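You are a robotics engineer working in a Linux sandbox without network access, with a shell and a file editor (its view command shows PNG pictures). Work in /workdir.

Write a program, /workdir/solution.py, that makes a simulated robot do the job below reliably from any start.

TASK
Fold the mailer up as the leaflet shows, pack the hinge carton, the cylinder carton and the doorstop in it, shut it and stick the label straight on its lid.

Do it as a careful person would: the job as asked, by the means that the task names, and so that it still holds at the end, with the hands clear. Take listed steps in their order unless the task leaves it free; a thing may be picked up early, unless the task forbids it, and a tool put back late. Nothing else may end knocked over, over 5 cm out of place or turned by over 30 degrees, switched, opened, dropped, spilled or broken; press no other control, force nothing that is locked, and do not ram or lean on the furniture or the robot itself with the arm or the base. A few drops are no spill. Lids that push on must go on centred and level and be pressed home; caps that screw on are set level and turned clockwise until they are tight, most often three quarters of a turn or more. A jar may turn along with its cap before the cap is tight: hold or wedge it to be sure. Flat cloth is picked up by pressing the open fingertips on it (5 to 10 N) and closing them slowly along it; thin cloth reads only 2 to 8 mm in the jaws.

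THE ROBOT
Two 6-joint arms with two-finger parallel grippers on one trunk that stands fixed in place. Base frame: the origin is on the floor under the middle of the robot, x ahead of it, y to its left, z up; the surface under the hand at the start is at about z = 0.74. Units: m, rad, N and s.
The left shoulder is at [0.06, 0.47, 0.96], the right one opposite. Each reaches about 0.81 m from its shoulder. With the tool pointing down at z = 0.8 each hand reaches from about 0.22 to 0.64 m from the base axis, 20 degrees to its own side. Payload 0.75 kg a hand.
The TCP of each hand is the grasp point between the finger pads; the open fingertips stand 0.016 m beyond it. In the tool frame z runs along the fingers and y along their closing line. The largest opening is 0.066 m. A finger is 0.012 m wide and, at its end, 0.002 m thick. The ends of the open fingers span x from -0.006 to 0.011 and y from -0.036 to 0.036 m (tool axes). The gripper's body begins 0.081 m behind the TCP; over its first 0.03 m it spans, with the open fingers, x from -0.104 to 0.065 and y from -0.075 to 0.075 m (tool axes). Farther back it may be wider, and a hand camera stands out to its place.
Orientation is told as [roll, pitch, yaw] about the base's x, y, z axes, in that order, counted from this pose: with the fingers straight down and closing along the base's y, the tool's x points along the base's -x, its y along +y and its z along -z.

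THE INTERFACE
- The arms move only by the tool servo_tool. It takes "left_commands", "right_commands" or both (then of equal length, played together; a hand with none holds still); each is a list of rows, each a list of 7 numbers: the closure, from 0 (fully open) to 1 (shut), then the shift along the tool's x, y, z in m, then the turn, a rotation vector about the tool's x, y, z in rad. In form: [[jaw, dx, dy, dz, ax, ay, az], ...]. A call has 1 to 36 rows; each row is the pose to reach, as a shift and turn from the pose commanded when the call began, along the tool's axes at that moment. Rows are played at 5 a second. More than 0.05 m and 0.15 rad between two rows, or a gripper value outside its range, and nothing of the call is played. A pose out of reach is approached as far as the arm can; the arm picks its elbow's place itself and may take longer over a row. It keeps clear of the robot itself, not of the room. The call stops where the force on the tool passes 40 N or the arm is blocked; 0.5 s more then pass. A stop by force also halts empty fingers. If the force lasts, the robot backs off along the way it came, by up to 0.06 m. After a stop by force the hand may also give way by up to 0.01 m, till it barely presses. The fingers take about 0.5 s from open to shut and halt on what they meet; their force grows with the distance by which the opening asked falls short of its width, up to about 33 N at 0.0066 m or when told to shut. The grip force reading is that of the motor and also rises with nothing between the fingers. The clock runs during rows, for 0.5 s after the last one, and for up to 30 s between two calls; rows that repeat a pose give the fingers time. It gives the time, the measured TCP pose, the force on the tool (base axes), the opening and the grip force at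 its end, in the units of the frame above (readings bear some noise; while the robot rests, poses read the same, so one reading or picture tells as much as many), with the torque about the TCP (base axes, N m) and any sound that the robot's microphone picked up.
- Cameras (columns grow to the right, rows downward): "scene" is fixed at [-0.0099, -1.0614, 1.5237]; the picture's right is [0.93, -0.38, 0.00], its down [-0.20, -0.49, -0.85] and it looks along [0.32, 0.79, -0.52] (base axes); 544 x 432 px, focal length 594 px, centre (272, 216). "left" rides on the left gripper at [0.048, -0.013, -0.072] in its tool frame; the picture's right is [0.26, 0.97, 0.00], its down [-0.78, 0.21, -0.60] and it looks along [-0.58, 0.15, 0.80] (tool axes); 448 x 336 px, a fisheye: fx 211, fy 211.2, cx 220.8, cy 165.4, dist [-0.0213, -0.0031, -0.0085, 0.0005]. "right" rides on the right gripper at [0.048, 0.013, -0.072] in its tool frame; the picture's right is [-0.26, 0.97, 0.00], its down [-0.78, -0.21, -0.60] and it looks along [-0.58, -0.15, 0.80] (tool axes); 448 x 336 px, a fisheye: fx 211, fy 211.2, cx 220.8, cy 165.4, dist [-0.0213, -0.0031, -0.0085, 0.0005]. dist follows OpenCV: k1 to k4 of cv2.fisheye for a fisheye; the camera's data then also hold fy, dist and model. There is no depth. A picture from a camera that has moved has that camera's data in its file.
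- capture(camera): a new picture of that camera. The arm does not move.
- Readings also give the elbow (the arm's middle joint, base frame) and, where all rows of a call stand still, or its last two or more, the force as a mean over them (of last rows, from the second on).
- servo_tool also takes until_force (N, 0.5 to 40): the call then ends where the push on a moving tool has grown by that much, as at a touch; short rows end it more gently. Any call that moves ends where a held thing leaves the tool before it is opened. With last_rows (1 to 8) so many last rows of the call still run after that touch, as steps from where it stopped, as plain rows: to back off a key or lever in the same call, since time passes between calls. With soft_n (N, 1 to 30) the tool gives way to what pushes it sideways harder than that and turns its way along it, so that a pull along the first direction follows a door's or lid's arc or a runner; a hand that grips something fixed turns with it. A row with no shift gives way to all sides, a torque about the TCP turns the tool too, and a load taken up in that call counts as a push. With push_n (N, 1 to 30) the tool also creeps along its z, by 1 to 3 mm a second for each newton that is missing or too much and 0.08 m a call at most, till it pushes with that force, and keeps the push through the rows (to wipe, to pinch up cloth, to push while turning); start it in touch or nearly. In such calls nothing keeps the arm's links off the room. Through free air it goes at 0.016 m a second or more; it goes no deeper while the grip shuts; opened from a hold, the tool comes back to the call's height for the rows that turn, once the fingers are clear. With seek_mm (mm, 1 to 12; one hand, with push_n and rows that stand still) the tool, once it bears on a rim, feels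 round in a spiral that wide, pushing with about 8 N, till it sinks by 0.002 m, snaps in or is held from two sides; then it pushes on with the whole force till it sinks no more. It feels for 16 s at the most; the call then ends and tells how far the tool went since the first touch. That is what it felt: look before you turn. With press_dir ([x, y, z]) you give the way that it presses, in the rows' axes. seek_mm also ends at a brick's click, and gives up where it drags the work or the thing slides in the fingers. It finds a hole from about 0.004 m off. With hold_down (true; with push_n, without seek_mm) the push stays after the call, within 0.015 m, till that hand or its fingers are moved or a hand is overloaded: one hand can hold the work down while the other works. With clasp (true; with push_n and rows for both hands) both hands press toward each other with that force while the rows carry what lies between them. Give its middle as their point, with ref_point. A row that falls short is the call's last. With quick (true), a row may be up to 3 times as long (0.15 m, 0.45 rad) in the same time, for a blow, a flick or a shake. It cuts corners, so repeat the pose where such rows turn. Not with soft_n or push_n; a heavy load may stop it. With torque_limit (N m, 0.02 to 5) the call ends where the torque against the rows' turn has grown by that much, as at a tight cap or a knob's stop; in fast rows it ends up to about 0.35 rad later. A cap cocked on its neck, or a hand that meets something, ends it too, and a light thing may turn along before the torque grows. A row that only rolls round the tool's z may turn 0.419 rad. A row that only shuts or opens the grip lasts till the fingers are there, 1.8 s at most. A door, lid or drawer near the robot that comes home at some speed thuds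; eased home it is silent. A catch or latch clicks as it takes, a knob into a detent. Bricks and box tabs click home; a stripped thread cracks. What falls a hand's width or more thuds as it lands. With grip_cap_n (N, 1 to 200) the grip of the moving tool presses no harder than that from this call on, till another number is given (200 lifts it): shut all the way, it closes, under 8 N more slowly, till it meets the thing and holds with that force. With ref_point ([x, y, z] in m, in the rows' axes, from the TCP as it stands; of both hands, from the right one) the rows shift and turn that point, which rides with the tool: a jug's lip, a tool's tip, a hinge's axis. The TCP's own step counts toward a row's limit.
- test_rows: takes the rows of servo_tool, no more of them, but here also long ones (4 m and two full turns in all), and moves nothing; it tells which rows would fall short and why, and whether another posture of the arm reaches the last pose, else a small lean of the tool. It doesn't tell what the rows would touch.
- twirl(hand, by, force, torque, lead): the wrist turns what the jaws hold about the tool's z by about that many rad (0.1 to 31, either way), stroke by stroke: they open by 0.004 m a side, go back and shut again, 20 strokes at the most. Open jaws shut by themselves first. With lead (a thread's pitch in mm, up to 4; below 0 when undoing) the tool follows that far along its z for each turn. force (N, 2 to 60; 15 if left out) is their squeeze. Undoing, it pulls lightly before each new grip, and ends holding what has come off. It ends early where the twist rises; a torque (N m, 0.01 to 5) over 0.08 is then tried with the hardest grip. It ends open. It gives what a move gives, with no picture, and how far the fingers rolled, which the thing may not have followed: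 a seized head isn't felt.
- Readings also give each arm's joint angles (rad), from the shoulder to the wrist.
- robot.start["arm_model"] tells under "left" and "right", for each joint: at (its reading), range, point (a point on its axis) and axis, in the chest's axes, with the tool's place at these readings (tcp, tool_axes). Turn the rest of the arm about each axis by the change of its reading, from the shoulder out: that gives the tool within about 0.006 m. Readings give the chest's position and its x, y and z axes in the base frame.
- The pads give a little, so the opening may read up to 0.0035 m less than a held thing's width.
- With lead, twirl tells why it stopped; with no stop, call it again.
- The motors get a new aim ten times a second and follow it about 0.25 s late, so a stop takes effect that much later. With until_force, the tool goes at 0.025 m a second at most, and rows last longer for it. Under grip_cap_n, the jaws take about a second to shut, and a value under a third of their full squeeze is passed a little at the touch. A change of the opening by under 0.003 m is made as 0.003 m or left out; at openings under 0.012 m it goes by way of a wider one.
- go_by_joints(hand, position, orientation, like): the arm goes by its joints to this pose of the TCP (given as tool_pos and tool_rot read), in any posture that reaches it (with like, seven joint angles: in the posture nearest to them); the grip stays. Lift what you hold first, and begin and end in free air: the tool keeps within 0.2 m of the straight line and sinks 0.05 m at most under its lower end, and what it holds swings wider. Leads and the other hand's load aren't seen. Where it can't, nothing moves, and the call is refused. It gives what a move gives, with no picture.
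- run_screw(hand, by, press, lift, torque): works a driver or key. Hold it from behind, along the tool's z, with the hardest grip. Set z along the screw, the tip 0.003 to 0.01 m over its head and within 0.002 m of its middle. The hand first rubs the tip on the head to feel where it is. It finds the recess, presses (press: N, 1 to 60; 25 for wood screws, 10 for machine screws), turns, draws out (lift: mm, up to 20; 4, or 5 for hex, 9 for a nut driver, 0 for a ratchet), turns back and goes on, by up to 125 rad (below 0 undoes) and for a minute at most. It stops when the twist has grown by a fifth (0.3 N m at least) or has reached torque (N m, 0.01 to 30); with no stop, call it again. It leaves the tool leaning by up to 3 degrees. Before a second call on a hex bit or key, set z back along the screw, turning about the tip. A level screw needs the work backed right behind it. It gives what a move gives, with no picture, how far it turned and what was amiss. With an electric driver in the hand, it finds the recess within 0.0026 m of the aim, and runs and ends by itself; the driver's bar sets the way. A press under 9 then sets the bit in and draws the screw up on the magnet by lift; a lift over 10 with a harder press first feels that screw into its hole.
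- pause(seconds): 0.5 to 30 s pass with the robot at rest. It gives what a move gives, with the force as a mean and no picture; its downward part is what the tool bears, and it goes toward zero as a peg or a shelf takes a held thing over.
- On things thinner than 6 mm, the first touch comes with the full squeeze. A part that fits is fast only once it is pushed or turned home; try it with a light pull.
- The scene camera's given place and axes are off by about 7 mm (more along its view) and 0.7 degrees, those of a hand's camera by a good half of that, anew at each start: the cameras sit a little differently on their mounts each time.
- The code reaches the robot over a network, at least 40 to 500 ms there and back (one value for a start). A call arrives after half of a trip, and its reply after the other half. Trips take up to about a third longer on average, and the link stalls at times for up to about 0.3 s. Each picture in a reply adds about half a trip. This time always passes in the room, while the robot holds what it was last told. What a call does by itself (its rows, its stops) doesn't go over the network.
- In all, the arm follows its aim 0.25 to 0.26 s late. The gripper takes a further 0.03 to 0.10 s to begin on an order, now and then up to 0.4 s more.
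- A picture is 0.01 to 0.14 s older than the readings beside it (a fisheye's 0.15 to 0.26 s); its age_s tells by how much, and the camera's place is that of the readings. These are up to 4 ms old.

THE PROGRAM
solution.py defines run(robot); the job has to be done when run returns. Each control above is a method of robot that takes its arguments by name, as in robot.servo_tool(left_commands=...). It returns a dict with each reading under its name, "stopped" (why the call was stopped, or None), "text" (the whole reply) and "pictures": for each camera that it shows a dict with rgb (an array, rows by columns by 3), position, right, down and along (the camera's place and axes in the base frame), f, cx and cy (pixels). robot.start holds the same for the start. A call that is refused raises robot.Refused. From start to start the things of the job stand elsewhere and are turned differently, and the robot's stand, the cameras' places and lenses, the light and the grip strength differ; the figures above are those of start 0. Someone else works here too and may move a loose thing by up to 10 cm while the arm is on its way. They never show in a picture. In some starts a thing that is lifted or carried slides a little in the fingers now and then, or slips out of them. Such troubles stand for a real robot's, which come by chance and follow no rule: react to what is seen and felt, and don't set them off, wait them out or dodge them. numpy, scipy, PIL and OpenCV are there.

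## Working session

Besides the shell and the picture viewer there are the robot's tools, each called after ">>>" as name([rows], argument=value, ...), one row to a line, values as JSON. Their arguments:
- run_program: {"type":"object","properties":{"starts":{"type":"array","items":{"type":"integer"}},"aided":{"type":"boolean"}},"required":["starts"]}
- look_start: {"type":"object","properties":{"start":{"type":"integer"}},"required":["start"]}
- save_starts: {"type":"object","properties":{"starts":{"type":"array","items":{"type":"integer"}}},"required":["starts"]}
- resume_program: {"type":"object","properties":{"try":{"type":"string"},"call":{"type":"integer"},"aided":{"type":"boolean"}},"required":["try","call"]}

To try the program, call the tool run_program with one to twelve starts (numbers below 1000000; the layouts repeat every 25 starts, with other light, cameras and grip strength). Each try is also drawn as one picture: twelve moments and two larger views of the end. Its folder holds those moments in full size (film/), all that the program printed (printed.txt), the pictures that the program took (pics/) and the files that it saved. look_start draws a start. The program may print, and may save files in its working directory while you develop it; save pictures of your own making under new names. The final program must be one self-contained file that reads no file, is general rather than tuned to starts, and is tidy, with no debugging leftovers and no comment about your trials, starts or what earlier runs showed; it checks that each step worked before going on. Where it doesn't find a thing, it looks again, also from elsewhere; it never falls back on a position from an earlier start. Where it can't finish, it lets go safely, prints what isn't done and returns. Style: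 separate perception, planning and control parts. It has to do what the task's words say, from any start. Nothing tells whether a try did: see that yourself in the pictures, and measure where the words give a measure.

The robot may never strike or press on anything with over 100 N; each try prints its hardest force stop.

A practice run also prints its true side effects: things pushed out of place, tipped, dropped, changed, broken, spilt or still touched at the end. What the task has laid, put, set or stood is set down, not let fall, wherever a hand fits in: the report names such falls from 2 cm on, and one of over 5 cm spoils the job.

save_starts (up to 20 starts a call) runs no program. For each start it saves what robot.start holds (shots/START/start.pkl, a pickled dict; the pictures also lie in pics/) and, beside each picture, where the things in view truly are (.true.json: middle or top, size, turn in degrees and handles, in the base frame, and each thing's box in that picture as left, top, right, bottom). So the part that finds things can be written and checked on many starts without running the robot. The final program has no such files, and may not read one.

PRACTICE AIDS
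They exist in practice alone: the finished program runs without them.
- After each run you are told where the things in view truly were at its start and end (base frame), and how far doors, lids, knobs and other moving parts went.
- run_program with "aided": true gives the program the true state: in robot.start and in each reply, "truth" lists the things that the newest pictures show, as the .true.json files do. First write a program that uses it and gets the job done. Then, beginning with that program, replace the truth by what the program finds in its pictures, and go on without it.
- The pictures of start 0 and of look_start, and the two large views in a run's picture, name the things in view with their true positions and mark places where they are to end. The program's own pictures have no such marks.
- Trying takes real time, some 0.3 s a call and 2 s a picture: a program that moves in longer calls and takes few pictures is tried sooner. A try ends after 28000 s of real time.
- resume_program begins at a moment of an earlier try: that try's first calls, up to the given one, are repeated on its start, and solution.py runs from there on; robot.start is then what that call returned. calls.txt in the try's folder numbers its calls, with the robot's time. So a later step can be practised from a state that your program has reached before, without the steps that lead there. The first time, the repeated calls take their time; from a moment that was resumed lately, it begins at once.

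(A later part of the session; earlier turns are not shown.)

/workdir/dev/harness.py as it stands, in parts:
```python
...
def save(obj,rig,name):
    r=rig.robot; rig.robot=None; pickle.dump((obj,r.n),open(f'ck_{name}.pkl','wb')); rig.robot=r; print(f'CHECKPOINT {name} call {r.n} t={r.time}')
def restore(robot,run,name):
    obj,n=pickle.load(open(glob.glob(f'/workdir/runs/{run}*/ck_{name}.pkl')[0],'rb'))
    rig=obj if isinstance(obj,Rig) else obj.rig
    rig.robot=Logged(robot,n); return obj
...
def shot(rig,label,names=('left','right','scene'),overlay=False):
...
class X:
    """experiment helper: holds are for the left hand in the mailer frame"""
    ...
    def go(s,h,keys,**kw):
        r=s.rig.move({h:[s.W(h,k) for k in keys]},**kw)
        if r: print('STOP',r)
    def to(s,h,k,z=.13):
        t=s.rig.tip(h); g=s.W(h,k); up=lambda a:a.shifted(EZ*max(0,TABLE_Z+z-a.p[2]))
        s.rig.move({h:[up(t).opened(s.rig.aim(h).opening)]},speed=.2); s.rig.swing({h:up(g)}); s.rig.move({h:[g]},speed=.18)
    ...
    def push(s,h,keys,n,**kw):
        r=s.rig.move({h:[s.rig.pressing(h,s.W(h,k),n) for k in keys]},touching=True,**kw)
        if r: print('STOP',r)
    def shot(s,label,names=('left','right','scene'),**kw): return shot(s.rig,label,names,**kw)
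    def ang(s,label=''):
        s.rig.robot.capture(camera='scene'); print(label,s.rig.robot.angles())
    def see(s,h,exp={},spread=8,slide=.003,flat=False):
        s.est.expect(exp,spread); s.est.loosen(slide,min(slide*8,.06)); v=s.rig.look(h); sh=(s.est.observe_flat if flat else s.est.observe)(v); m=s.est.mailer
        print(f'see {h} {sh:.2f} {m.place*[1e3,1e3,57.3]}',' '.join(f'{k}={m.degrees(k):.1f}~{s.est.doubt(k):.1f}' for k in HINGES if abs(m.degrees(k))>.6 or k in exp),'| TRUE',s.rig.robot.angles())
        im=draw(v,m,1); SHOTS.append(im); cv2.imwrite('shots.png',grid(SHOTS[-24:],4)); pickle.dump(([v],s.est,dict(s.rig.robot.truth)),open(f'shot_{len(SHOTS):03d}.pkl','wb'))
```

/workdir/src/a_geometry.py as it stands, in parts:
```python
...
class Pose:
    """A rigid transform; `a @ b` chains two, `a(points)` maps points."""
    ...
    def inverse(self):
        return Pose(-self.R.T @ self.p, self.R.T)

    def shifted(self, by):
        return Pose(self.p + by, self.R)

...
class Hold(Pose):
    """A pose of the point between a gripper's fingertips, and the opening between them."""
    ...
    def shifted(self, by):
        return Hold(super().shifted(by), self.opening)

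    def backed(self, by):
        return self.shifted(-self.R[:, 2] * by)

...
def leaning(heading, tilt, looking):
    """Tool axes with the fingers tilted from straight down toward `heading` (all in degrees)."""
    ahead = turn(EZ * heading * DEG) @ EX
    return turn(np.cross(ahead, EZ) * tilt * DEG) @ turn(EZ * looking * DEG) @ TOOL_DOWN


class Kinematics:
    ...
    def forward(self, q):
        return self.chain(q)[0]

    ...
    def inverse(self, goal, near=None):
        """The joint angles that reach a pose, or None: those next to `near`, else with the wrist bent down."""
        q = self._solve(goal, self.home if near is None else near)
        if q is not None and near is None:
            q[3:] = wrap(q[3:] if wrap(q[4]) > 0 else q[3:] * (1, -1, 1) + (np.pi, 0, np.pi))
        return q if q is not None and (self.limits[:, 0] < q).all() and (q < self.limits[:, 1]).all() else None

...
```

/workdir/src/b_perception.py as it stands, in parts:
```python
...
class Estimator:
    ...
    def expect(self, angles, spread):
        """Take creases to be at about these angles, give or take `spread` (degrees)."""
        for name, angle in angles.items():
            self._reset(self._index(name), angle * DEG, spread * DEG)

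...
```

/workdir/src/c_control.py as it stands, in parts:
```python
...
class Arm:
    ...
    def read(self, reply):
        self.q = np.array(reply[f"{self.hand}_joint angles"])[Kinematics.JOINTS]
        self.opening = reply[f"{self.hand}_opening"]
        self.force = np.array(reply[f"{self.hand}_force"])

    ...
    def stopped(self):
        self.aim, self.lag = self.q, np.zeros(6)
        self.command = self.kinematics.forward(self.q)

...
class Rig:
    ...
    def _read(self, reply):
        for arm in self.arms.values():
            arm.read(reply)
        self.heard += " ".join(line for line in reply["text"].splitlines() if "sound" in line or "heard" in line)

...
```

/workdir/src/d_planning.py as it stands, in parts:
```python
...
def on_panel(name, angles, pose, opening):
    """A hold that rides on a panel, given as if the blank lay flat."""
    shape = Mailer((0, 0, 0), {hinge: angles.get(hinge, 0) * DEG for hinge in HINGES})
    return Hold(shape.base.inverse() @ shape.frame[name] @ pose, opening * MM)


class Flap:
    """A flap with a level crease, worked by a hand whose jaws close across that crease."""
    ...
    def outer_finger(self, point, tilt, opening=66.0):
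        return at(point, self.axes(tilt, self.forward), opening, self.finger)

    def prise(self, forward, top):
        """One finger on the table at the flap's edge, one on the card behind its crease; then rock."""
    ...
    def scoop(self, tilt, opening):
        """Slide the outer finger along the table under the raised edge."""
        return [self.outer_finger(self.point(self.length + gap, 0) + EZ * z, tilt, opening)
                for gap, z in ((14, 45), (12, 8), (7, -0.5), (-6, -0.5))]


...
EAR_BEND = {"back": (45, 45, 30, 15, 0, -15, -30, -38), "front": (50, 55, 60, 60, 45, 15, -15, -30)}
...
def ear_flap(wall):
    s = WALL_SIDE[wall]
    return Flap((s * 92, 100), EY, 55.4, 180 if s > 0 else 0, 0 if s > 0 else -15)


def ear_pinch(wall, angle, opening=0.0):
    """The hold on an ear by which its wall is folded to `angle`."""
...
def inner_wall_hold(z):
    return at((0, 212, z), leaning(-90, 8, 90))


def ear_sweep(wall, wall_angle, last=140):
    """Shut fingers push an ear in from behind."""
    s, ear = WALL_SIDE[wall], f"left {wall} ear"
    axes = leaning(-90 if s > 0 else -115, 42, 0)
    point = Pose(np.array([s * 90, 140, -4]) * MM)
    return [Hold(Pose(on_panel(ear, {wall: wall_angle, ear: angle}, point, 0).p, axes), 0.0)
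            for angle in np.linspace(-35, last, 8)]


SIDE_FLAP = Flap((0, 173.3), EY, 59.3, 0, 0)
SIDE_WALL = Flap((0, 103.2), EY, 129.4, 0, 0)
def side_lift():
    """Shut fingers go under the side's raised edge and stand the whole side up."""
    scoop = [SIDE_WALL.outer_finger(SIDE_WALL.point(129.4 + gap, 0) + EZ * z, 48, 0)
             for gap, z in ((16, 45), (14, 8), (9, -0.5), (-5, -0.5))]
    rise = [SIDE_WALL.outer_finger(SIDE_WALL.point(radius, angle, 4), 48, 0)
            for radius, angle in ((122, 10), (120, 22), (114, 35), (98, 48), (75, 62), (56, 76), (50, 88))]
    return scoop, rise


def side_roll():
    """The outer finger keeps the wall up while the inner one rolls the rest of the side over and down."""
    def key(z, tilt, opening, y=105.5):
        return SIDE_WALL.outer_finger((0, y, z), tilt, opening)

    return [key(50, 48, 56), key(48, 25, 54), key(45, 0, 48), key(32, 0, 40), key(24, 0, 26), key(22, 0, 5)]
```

```bash
cd /workdir; grep CHECK runs/029_start21/printed.txt; python - <<'E'
s=open('src/d_planning.py').read()
a=s.index('    axes = leaning(-90 if s > 0'); b=s.index('SIDE_FLAP =')
s=s[:a]+'''    axes = leaning(-90, 42, 180) if s > 0 else leaning(-100, 45, 0)

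    def key(angle, behind):
        point = Pose(np.array([s * 90, 141, -behind]) * MM)
        return Hold(Pose(on_panel(ear, {wall: wall_angle, ear: angle}, point, 0).p, axes), 0.0)

    first = key(0, 20)
    return [first.backed(0.05), first] + [key(angle, 4) for angle in np.linspace(15, last, 7)]


'''+s[b:]
s=s.replace('EZ * z, 48, 0)','EZ * z, 38, 0)').replace('angle, 4), 48, 0)','angle, 4), 38 + angle / 8, 0)')
open('src/d_planning.py','w').write(s)
E
cat > dev/steps.py <<'E'
from harness import *
L,R='left','right'
def wall(rig,x,w,h=L):
    F=ear_flap(w); n=f'{h} {w} ear'
    P=Flap(F.crease[:2],EY,55.4,0)
    fw=15 if w=='back' else 0; x.to(h,P.prise(fw,35)[0][0]); x.see(h,slide=.004)
    x.prise(h,P,fw,35); x.see(h,{n:6},slide=.003)
    s=F.scoop(45 if w=='back' else 40,30); x.to(h,s[0]); x.go(h,s[1:2]); x.go(h,s[2:],speed=.03,touching=True)
    e=EAR_BEND[w][0]
    x.go(h,[F.outer_finger(F.point(r,a),45,30) for r,a in ((49,15),(48,28),(42,38))]+[F.outer_finger(F.point(28,e-1),e,30)],speed=.04)
    x.go(h,[ear_pinch(w,0,4)],speed=.04,rest=2); x.ang('pinched')
    for K in(range(11,111,11),(121,132),(139,146)):
        x.go(h,[ear_pinch(w,k,4) for k in K],speed=.05,spin=.4,touching=True); x.ang(f'{K[-1]}')
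    x.go(h,[ear_pinch(w,k,10) for k in (132,110,88,77)],speed=.05,spin=.4); k=ear_pinch(w,77,14)
    x.go(h,[k,k.backed(.045),k.backed(.045).shifted(EZ*.06)],speed=.08); x.shot('free',(h,'scene'))
def ear(rig,x,w,h,ang):
    K=ear_sweep(w,ang); x.to(h,K[0]); x.go(h,K[1:],speed=.07); x.shot('ear',(h,'scene'))
    x.go(h,[K[-3],K[-3].backed(.07)],speed=.12)
def hold(rig,x,h):
    x.to(h,inner_wall_hold(70)); x.see(h,slide=.004); x.go(h,[inner_wall_hold(12)]); x.push(h,[inner_wall_hold(7.4)],16,speed=.03)
def side(rig,x,h):
    x.prise(h,SIDE_FLAP,0,30); s,r=side_lift(); x.to(h,s[0]); x.go(h,s[1:2]); x.go(h,s[2:],speed=.03,touching=True)
    x.go(h,r,speed=.06); x.shot('up',(h,'scene'))
    for k in side_roll():
        x.go(h,[k],speed=.05,touching=True,grip_cap_n=15,rest=1); x.shot(f'{k.opening*1e3:.0f}',(h,'scene'))
E
cat > solution.py <<'E'
import sys; sys.path.insert(0,'/workdir/dev')
from steps import *
def run(robot):
    rig=restore(robot,'029','back'); x=X(rig)
    x.est.expect({'back':65,'lid':-8},8)
    wall(rig,x,'front'); x.est.expect({'front':72,'left front ear':0,'left back ear':0},8); save(rig,rig,'front')
    ear(rig,x,'front',L,72); ear(rig,x,'back',L,64); x.est.expect({'left front ear':75,'left back ear':75},10)
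    hold(rig,x,L); save(rig,rig,'lears')
    x.go(R,[inner_wall_hold(100)])
    ear(rig,x,'front',R,72); ear(rig,x,'back',R,64); x.est.expect({'right front ear':75,'right back ear':75},10)
    x.to(R,SIDE_FLAP.prise(0,30)[0][0]); x.see(R); save(rig,rig,'ears')
    side(rig,x,R); save(rig,rig,'rolled')
E
```

```text
CHECKPOINT held call 42 t=50.8
CHECKPOINT back call 78 t=99.6
CHECKPOINT front call 118 t=154.4
```

>>> resume_program(try="029_start21", call=78, aided=true)

```text
start 21: the program ran to its end; ended at 253 s after 115 calls; force stops 1, the hardest at 46 N; side effects: order box left inner is still touched; picture: runs/030_start21/film.png
truly, at the start (base frame, m): mailer middle [0.353, -0.014, 0.741], turned -85.0 degrees; hinge carton middle [0.369, 0.321, 0.749], turned 62.0 degrees; mailer inside top [0.357, -0.014, 0.743], turned -85.0 degrees; cylinder carton middle [0.471, 0.327, 0.75], turned -37.0 degrees; doorstop middle [0.607, 0.208, 0.75], turned -28.0 degrees; label middle [0.446, -0.392, 0.815], turned -84.0 degrees; mailer right outer wall middle [0.365, -0.149, 0.741], turned to 0.0 degrees (shut 90.0, open 0.0); mailer right front ear middle [0.272, -0.149, 0.741], turned to -0.0 degrees (shut 90.0, open 0.0); mailer right wall top middle [0.368, -0.184, 0.741], turned to 0.0 degrees (shut 90.0, open 0.0); mailer front wall middle [0.26, -0.023, 0.741], turned to 0.0 degrees (shut 90.0, open 0.0); mailer right back ear middle [0.455, -0.133, 0.741], turned to 0.0 degrees (shut 90.0, open 0.0); mailer right inner wall middle [0.371, -0.218, 0.741], turned to 0.0 degrees (shut 90.0, open 0.0); mailer back wall middle [0.445, -0.006, 0.741], turned to -0.0 degrees (shut 90.0, open 0.0); mailer left outer wall middle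 [0.341, 0.12, 0.741], turned to 0.0 degrees (shut 90.0, open 0.0); mailer left front ear middle [0.25, 0.104, 0.741], turned to -0.0 degrees (shut 90.0, open 0.0); mailer right lid wing middle [0.547, -0.113, 0.741], turned to 0.0 degrees (shut 90.0, open 0.0)
truly, at the end (base frame, m): mailer middle [0.38, 0.008, 0.741], turned -96.0 degrees; hinge carton middle [0.369, 0.321, 0.749], turned 62.0 degrees; mailer inside top [0.384, 0.008, 0.743], turned -96.0 degrees; cylinder carton middle [0.471, 0.327, 0.75], turned -37.0 degrees; doorstop middle [0.607, 0.208, 0.75], turned -28.0 degrees; label middle [0.446, -0.392, 0.815], turned -84.0 degrees; mailer left inner wall middle [0.4, 0.211, 0.741], turned to 0.1 degrees (shut 90.0, open 0.0); mailer right outer wall middle [0.367, -0.126, 0.742], turned to 0.0 degrees (shut 90.0, open 0.0); mailer left wall top middle [0.397, 0.177, 0.742], turned to -0.1 degrees (shut 90.0, open 0.0); mailer right wall top middle [0.363, -0.161, 0.742], turned to -0.0 degrees (shut 90.0, open 0.0); mailer right front ear middle [0.277, -0.11, 0.75], turned to 1.2 degrees (shut 90.0, open 0.0); mailer left outer wall middle [0.393, 0.143, 0.742], turned to 0.0 degrees (shut 90.0, open 0.0); mailer right back ear middle [0.446, -0.126, 0.766], turned to -1.5 degrees (shut 90.0, open 0.0); mailer right inner wall middle [0.36, -0.195, 0.742], turned to 0.1 degrees (shut 90.0, open 0.0); mailer left front ear middle [0.307, 0.126, 0.774], turned to 67.6 degrees (shut 90.0, open 0.0); mailer front wall middle [0.289, 0.017, 0.75], turned to 14.9 degrees (shut 90.0, open 0.0)
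truly, parts that move: mailer right outer wall turns from 90 (shut) to 0 (open) degrees: 0 at the start, -0.1 to 2.1 on the way, 0 at the end; mailer right front ear turns from 90 (shut) to 0 (open) degrees: -0 at the start, -0 to 1.8 on the way, 1.2 at the end; mailer right wall top turns from 90 (shut) to 0 (open) degrees: 0 at the start, -0.1 to 1.5 on the way, -0 at the end; mailer front wall turns from 90 (shut) to 0 (open) degrees: 0 at the start, -0.6 to 30.3 on the way, 14.9 at the end; mailer right back ear turns from 90 (shut) to 0 (open) degrees: 0 at the start, -1.8 to 0 on the way, -1.5 at the end; mailer right inner wall turns from 90 (shut) to 0 (open) degrees: 0 at the start, 0 to 1.2 on the way, 0.1 at the end; mailer back wall turns from 90 (shut) to 0 (open) degrees: -0 at the start, -0 to 56.2 on the way, 56 at the end; mailer left outer wall turns from 90 (shut) to 0 (open) degrees: 0 at the start, -0.4 to 0.6 on the way, 0 at the end
  5.8] Fz4 o65.9
ear | mailer [0.379, 0.005, 0.742] -6.0 t0 Lback ear=-3 Lfront ear=68 back=56 Rfront ear=1 Lwing=1 | l:[48.  70.5 48.6] Fz3 o0.0 r:[   3.4 -216.     5.7] Fz4 o65.9
see left 0.06 [355.5   7.5  -0.9] front=72.0~8.0 back=67.5~2.9 lid=-9.3~5.9 left front ear=75.0~10.0 left back ear=75.0~10.0 | TRUE mailer [0.379, 0.005, 0.742] -6.0 t0 Lfront ear=68 Rfront ear=1 Rback ear=-1 Lback ear=-3 back~=54
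CHECKPOINT lears call 137 t=186.4
ear | mailer [0.379, 0.004, 0.741] -6.0 t0 Rfront ear=1 front=15 Lfront ear=68 Rback ear=-1 Lback ear=-3 back~=55 | l:[  2.9 210.2   6.2] Fz3 o65.9 r:[-41.3 -71.3  44.3] Fz4 o0.0
ear | mailer [0.379, 0.004, 0.741] -6.0 t0 Rback ear=-2 back=56 Lfront ear=68 | l:[  3.2 209.7   5.9] Fz3 o65.9 r:[ 46.3 -70.6  48.4] Fz2 o0.0
see right 0.20 [355.5   7.5  -0.9] front=72.0~8.0 back=67.5~2.9 lid=-9.3~5.9 left front ear=75.0~10.0 left back ear=75.0~10.0 right front ear=75.0~10.0 right back ear=75.0~10.0 | TRUE mailer [0.379, 0.004, 0.741] -6.0 t0 Lfront ear=68 Rback ear=-2 Rfront ear=1 Lback ear=-3 back~=55
CHECKPOINT ears call 156 t=218.9
prise top mailer [0.38, 0.007, 0.742] -6.0 t0 Rfront ear=1 Lfront ear=68 Rback ear=-2 Lback ear=-3 back~=55
prised mailer [0.38, 0.008, 0.741] -6.0 t0 Lfront ear=68 Rback ear=-2 Lback ear=-3 Rfront ear=1 back~=55
up | mailer [0.38, 0.008, 0.741] -6.0 t0 Rfront ear=1 Rback ear=-2 Lfront ear=68 Lback ear=-3 back~=55 | l:[  3.1 210.3   4.4] Fz2 o65.7 r:[   0.2 -108.3   57.4] Fz3 o0.0
56 | mailer [0.38, 0.008, 0.741] -6.0 t0 Rfront ear=1 Lfront ear=68 Rback ear=-2 Lback ear=-3 back~=55 | l:[  3.1 210.3   4.4] Fz2 o65.7 r:[ -0.5 -86.8  74.8] Fz-6 o56.2
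54 | mailer [0.38, 0.008, 0.741] -6.0 t0 Rfront ear=1 Lfront ear=68 Rback ear=-2 front=15 back~=54 | l:[  3.1 210.3   4.4] Fz2 o65.7 r:[ -0.2 -80.8  65.1] Fz2 o53.2
48 | mailer [0.38, 0.008, 0.741] -6.0 t0 Rfront ear=1 Lfront ear=68 Rback ear=-2 front=15 back~=54 | l:[  3.1 210.3   4.4] Fz2 o65.7 r:[  1.6 -80.8  51.5] Fz2 o47.1
40 | mailer [0.38, 0.008, 0.741] -6.0 t0 Rfront ear=1 Rback ear=-2 Lfront ear=68 front=15 back~=54 | l:[  3.1 210.3   4.4] Fz2 o65.7 r:[  1.6 -83.5  38.8] Fz3 o40.3
26 | mailer [0.38, 0.008, 0.741] -6.0 t0 Rfront ear=1 Rback ear=-2 Lfront ear=68 front=15 back~=54 | l:[  3.1 210.3   4.4] Fz2 o65.7 r:[  2.1 -92.3  28.3] Fz2 o26.0
5 | mailer [0.38, 0.008, 0.741] -6.0 t0 Rfront ear=1 Rback ear=-2 Lfront ear=68 front=15 back~=54 | l:[  3.1 210.3   4.4] Fz3 o65.7 r:[   1.5 -101.4   26.9] Fz-4 o7.0
CHECKPOINT rolled call 193 t=253.1
```

```bash
cd /workdir; head -c 3500 runs/030_start21/printed.txt | cut -c1-230
```

```text
see left 0.62 [355.3   6.7  -0.6] back=68.4~3.9 lid=-9.3~7.5 left back ear=9.6~2.2 | TRUE mailer [0.352, 0.003, 0.742] -1.0 t0 Lwing=1 Lback ear=-3 Rback ear=-1 Rfront ear=1 back~=60
prise top mailer [0.352, 0.003, 0.742] -1.0 t0 Lfront ear=33 Rback ear=-1 Rfront ear=1 back~=62
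prised mailer [0.352, 0.003, 0.742] -1.0 t0 Lfront ear=11 Rback ear=-1 Rfront ear=1 back~=62
see left 0.65 [355.5   7.5  -0.9] back=67.5~2.9 lid=-9.3~5.9 left front ear=11.7~4.9 left back ear=9.6~2.1 | TRUE mailer [0.352, 0.003, 0.742] -1.0 t0 Lfront ear=11 Rback ear=-1 Rfront ear=1 back~=62
  [99] stopped in row 5 (left hand): the force on the tool passed its limit at 46 N (the readings are from after the stop); the commanded pose is now the measured one
STOP stopped in row 5 (left hand): the force on the tool passed its limit at 46 N (the readings are from after the stop); the commanded pose is now the measured one
pinched mailer [0.353, 0.005, 0.749] -1.0 t3 Lfront ear=41 Rtop=1 Router=2 Rback ear=-1 Rfront ear=2 back~=52
  [104] stopped in row 20 (left hand): the arm was blocked; the commanded pose is now the measured one
STOP stopped in row 20 (left hand): the arm was blocked; the commanded pose is now the measured one
110 mailer [0.364, 0.009, 0.75] -2.0 t4 Lfront ear=57 Rtop=1 Router=2 front=26 Rfront ear=1 Rback ear=-1 back~=47
  [107] stopped in row 5 (left hand): the arm was blocked; the commanded pose is now the measured one
STOP stopped in row 5 (left hand): the arm was blocked; the commanded pose is now the measured one
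132 mailer [0.358, 0.01, 0.75] 0.0 t4 Lfront ear=59 Rtop=2 Router=2 front=30 Rfront ear=1 Rback ear=-1 back~=48
  [110] stopped in row 10 (left hand): the held thing left the tool; the commanded pose is now the measured one
146 mailer [0.375, 0.006, 0.746] -4.0 t2 Lfront ear=74 Router=2 Rfront ear=1 Rback ear=-1 front=17 back~=52
free | mailer [0.365, 0.008, 0.742] -2.0 t0 Lfront ear=38 Rfront ear=1 Rback ear=-1 Lback ear=-3 back~=53 | l:[-24.2 138.  134.3] Fz-6 o14.4 r:[   3.  -216.2    5.4] Fz5 o65.9
CHECKPOINT front call 117 t=156.5
ear | mailer [0.379, 0.005, 0.742] -6.0 t0 Lfront ear=134 front=15 Rfront ear=1 Rback ear=-1 back~=53 | l:[-38.9  71.8  45.2] Fz4 o0.0 r:[   3.8 -215.8    5.8] Fz4 o65.9
ear | mailer [0.379, 0.005, 0.742] -6.0 t0 Lback ear=-3 Lfront ear=68 back=56 Rfront ear=1 Lwing=1 | l:[48.  70.5 48.6] Fz3 o0.0 r:[   3.4 -216.     5.7] Fz4 o65.9
see left 0.06 [355.5   7.5  -0.9] front=72.0~8.0 back=67.5~2.9 lid=-9.3~5.9 left front ear=75.0~10.0 left back ear=75.0~10.0 | TRUE mailer [0.379, 0.005, 0.742] -6.0 t0 Lfront ear=68 Rfront ear=1 Rback ear=-1 Lback ear=-3 back~=54
CHECKPOINT lears call 137 t=186.4
ear | mailer [0.379, 0.004, 0.741] -6.0 t0 Rfront ear=1 front=15 Lfront ear=68 Rback ear=-1 Lback ear=-3 back~=55 | l:[  2.9 210.2   6.2] Fz3 o65.9 r:[-41.3 -71.3  44.3] Fz4 o0.0
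ear | mailer [0.379, 0.004, 0.741] -6.0 t0 Rback ear=-2 back=56 Lfront ear=68 | l:[  3.2 209.7   5.9] Fz3 o65.9 r:[ 46.3 -70.6  48.4] Fz2 o0.0
see right 0.20 [355.5   7.5  -0.9] front=72.0~8.0 back=67.5~2.9 lid=-9.3~5.9 left front ear=75.0~10.0 left back ear=75.0~10.0 right front ear=75.0~10.0 right back ear=75.0~10.0 | TRUE mailer [0.379, 0.004, 0.741] -6.0 t0 Lfront ea
CHECKPOINT ears call 156 t=218.9
prise top mailer [0.38, 0.007, 0.742] -6.0 t0 Rfront ear=1 Lfront ear=68 Rback ear=-2 Lback ear=-3 back~=55
prised mailer [0.38, 0.008, 0.741] -6.0 t0 Lfront ear=68 Rback ear=-2 Lback ear=-
```

View /workdir/runs/030_start21/shots.png

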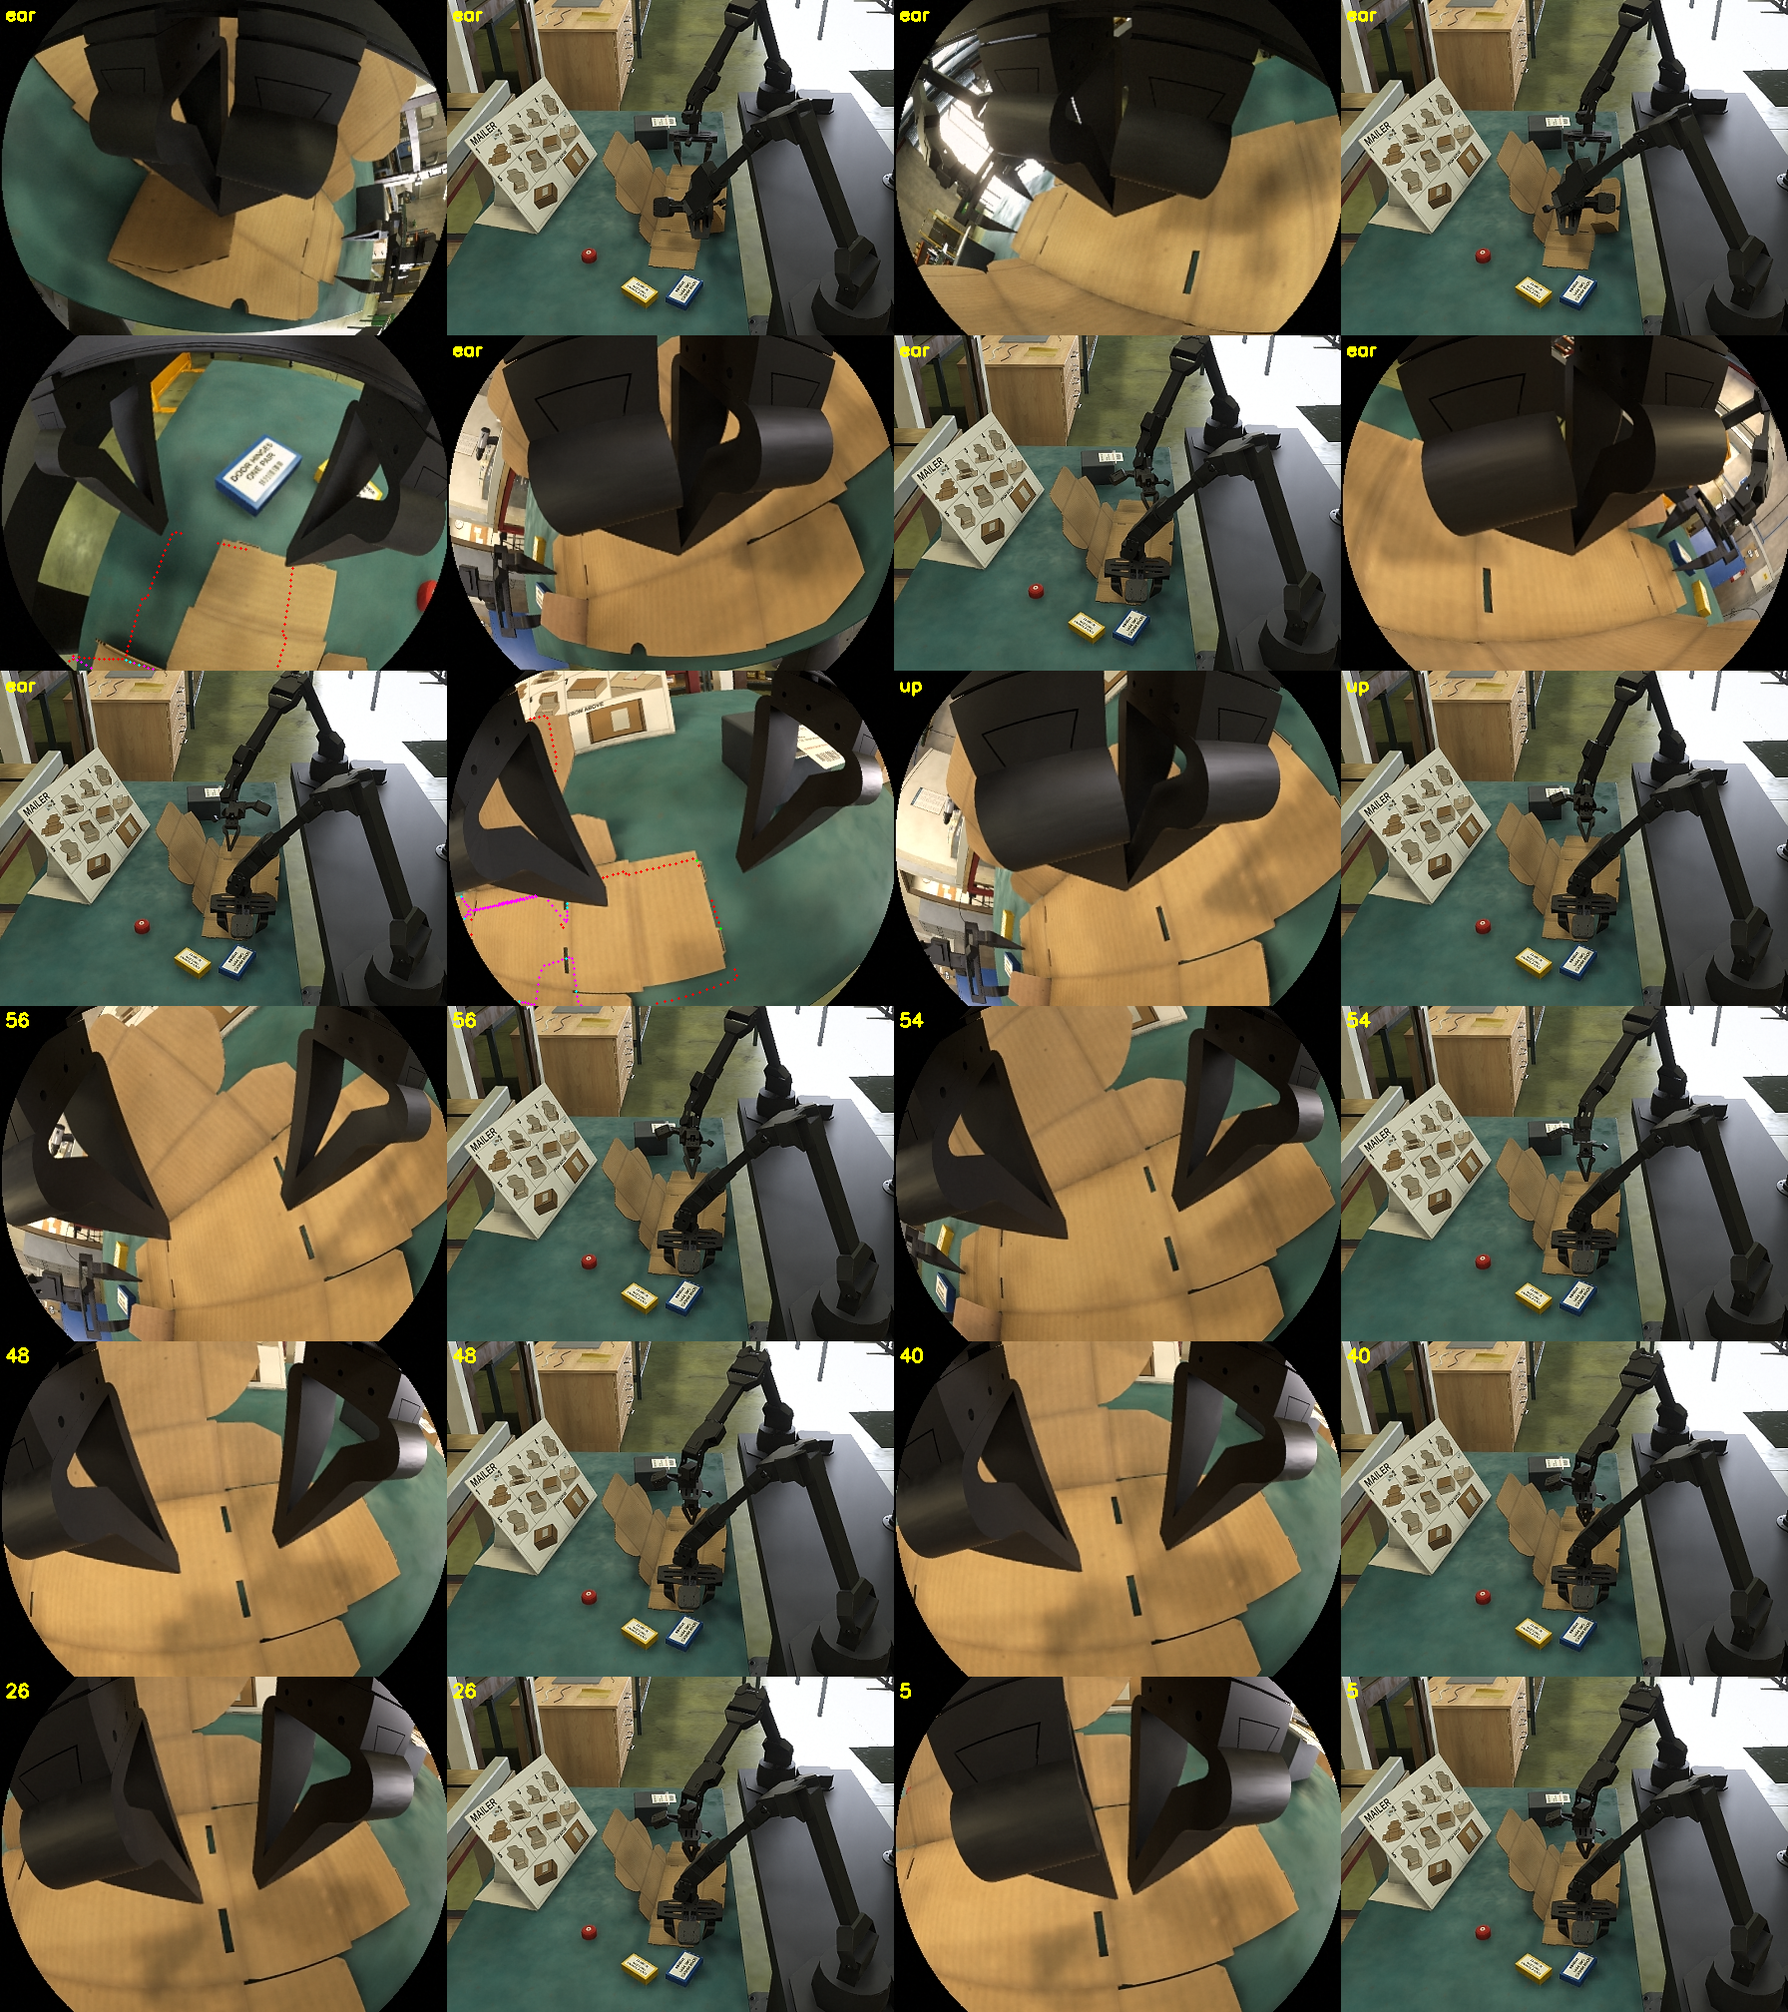

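```bash
cd /workdir; cat > solution.py <<'E'
import sys; sys.path.insert(0,'/workdir/dev')
from steps import *
def run(robot):
    rig=restore(robot,'029','held'); x=X(rig); rb=rig.robot
    def st(l,r=None):
        r=r or rb.pause(seconds=.5); rig._read(r)
        print(l,*[f"| {h[0]} cmd-q {(rig.arms[h].command.p-rig.arms[h].kinematics.forward(rig.arms[h].q).p)*1e3} z{r[h+'_tool_pos'][2]*1e3:.1f} F{np.array(r[h+'_force'])}" for h in HANDS])
        return r
    r=st('start'); print('fk',[(rig.arms[h].kinematics.forward(rig.arms[h].q).p-r[h+'_tool_pos'])*1e3 for h in HANDS])
    A=at((0,200,60),leaning(0,0,0)); Bk=at((0,200,120),leaning(0,0,0))
    x.go(L,[Bk]); st('high'); x.go(L,[A]); st('low')
    r=rb.servo_tool(left_commands=[[0,0,0,.01*k,0,0,0] for k in range(1,10)],until_force=6); st('stop',r); st('later')
    for h in HANDS: rig.arms[h].stopped()
    st('reset'); x.go(L,[Bk]); st('high'); x.go(L,[A]); r=st('low')
    c=rig.arms[L].command; e=Rotation.from_matrix(c.R@TOOL_DOWN).as_euler('xyz'); print(e,r['left_tool_rot'])
    c=rig.arms[L].command=c.shifted(EZ*.05)
    r=rb.go_by_joints(hand=L,position=c.p.tolist(),orientation=e.tolist(),like=r['left_joint angles']); st('gbj',r); print(r['time_s'])
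    rig.arms[L].aim=rig.arms[L].q; rig.arms[L].lag=rig.arms[L].kinematics.inverse(c,rig.arms[L].q)-rig.arms[L].q
    x.go(L,[A]); st('low'); x.go(L,[Bk]); st('high')
    x.go(R,[Bk]); x.go(R,[A]); st('Rlow')
E
```

```text
(no output)
```

>>> resume_program(try="029_start21", call=42, aided=true)

```text
start 21: the program ran to its end; ended at 77 s after 20 calls; force stops 0; side effects: none; picture: runs/031_start21/film.png
truly, at the start (base frame, m): mailer middle [0.353, -0.014, 0.741], turned -85.0 degrees; hinge carton middle [0.369, 0.321, 0.749], turned 62.0 degrees; mailer inside top [0.357, -0.014, 0.743], turned -85.0 degrees; cylinder carton middle [0.471, 0.327, 0.75], turned -37.0 degrees; doorstop middle [0.607, 0.208, 0.75], turned -28.0 degrees; label middle [0.446, -0.392, 0.815], turned -84.0 degrees; mailer right outer wall middle [0.365, -0.149, 0.741], turned to 0.0 degrees (shut 90.0, open 0.0); mailer right front ear middle [0.272, -0.149, 0.741], turned to -0.0 degrees (shut 90.0, open 0.0); mailer right wall top middle [0.368, -0.184, 0.741], turned to 0.0 degrees (shut 90.0, open 0.0); mailer front wall middle [0.26, -0.023, 0.741], turned to 0.0 degrees (shut 90.0, open 0.0); mailer right back ear middle [0.455, -0.133, 0.741], turned to 0.0 degrees (shut 90.0, open 0.0); mailer right inner wall middle [0.371, -0.218, 0.741], turned to 0.0 degrees (shut 90.0, open 0.0); mailer back wall middle [0.445, -0.006, 0.741], turned to -0.0 degrees (shut 90.0, open 0.0); mailer left outer wall middle [0.341, 0.12, 0.741], turned to 0.0 degrees (shut 90.0, open 0.0); mailer left front ear middle [0.25, 0.104, 0.741], turned to -0.0 degrees (shut 90.0, open 0.0); mailer right lid wing middle [0.547, -0.113, 0.741], turned to 0.0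 degrees (shut 90.0, open 0.0)
truly, at the end (base frame, m): mailer middle [0.352, -0.001, 0.742], turned -92.0 degrees; hinge carton middle [0.369, 0.321, 0.749], turned 62.0 degrees; mailer inside top [0.356, -0.001, 0.743], turned -92.0 degrees; cylinder carton middle [0.471, 0.327, 0.75], turned -37.0 degrees; doorstop middle [0.607, 0.208, 0.75], turned -28.0 degrees; label middle [0.446, -0.392, 0.815], turned -84.0 degrees; mailer right inner wall middle [0.345, -0.205, 0.742], turned to 0.0 degrees (shut 90.0, open 0.0); mailer right wall top middle [0.346, -0.17, 0.742], turned to -0.0 degrees (shut 90.0, open 0.0); mailer right outer wall middle [0.347, -0.136, 0.742], turned to 0.0 degrees (shut 90.0, open 0.0); mailer left inner wall middle [0.359, 0.203, 0.742], turned to 0.0 degrees (shut 90.0, open 0.0); mailer left wall top middle [0.358, 0.169, 0.742], turned to -0.0 degrees (shut 90.0, open 0.0); mailer right back ear middle [0.439, -0.131, 0.742], turned to 0.0 degrees (shut 90.0, open 0.0); mailer right front ear middle [0.256, -0.125, 0.742], turned to 0.0 degrees (shut 90.0, open 0.0); mailer left outer wall middle [0.357, 0.134, 0.742], turned to 0.0 degrees (shut 90.0, open 0.0); mailer left back ear middle [0.448, 0.123, 0.742], turned to 0.0 degrees (shut 90.0, open 0.0); mailer left front ear middle [0.265, 0.13, 0.742], turned to 0.0 degrees (shut 90.0, open 0.0)
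truly, parts that move: mailer right outer wall turns from 90 (shut) to 0 (open) degrees: 0 at the start, 0 to 0 on the way, 0 at the end; mailer right front ear turns from 90 (shut) to 0 (open) degrees: -0 at the start, -0 to -0 on the way, 0 at the end; mailer right wall top turns from 90 (shut) to 0 (open) degrees: 0 at the start, 0 to 0.2 on the way, -0 at the end; mailer front wall turns from 90 (shut) to 0 (open) degrees: 0 at the start, 0 to 0 on the way, 0 at the end; mailer right back ear turns from 90 (shut) to 0 (open) degrees: 0 at the start, 0 to 0 on the way, 0 at the end; mailer right inner wall turns from 90 (shut) to 0 (open) degrees: 0 at the start, 0 to 0 on the way, 0 at the end; mailer back wall turns from 90 (shut) to 0 (open) degrees: -0 at the start, -0 to -0 on the way, 0 at the end; mailer left outer wall turns from 90 (shut) to 0 (open) degrees: 0 at the start, 0 to 0 on the way, 0 at the end
start | l cmd-q [ 1.7  0.4 13.4] z885.8 F[ 5.4 -4.1 -2. ] | r cmd-q [ 3.3 -0.1 -3.6] z757.0 F[-8.  -6.2 16.5]
fk [array([-0.4, -0.2, -0.5]), array([-0.4, -0.4, -0.2])]
high | l cmd-q [ 0.3 -2.1 13.2] z875.2 F[ 7.9 -6.3 -1.7] | r cmd-q [ 2.6 -0.6 -4. ] z757.0 F[-7.8 -5.  15.1]
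low | l cmd-q [-1.5  0.8 -1.6] z816.4 F[ 0.3 -1.4  3.3] | r cmd-q [ 2.6 -0.6 -4. ] z757.1 F[-7.  -4.6 15.4]
  [48] stopped in row 7 (left hand): the force on the tool changed by as much as was asked; the commanded pose now lies on the row's line, as far along as the tool got
stop | l cmd-q [-1.2  1.5 56.2] z759.0 F[-0.4  0.3  5.7] | r cmd-q [ 1.6 -1.1 -3.9] z757.0 F[-2.1 -0.6  5.8]
later | l cmd-q [-1.2  1.5 56.2] z759.0 F[-0.2 -0.3  3.2] | r cmd-q [ 1.9 -1.3 -3.9] z757.1 F[-1.6 -0.6  3.5]
reset | l cmd-q [ 0.2  0.9 -0.8] z759.1 F[ 0.7 -1.   3.7] | r cmd-q [-0.1  0.1  0. ] z757.1 F[-1.1 -0.7  3. ]
high | l cmd-q [ 3.8 -1.2 10.3] z881.3 F[-0.1 -0.3 -6.9] | r cmd-q [-0.2 -0.  -0.4] z757.2 F[-1.2 -0.3  2.6]
low | l cmd-q [-1.6  2.4 -6.8] z821.6 F[ 0.4 -0.7  3.6] | r cmd-q [-0.2 -0.  -0.4] z757.3 F[-0.2 -1.   2.2]
[-0.  0. -0.] [-0.035, 0.005, -0.039]
gbj | l cmd-q [ 5.4 -4.5 18.8] z845.5 F[ 0.1  0.  -6. ] | r cmd-q [-0.2 -0.  -0.4] z757.3 F[-0.7 -1.4  2.3]
67.3
low | l cmd-q [ 0.2 -1.5  1. ] z814.0 F[0.3 0.1 2.7] | r cmd-q [-0.3  0.2 -0.3] z757.3 F[-0.2 -0.9  2.5]
high | l cmd-q [ 4.3 -4.7 18.9] z872.7 F[-0.1  0.5 -5.4] | r cmd-q [-0.3  0.2 -0.3] z757.4 F[-0.1 -0.7  1.2]
Rlow | l cmd-q [ 3.5 -4.1 16.5] z874.5 F[ 1.3 -1.5 -3.7] | r cmd-q [-2.5 -0.5 -5.9] z819.7 F[1.6 1.8 2.9]
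```

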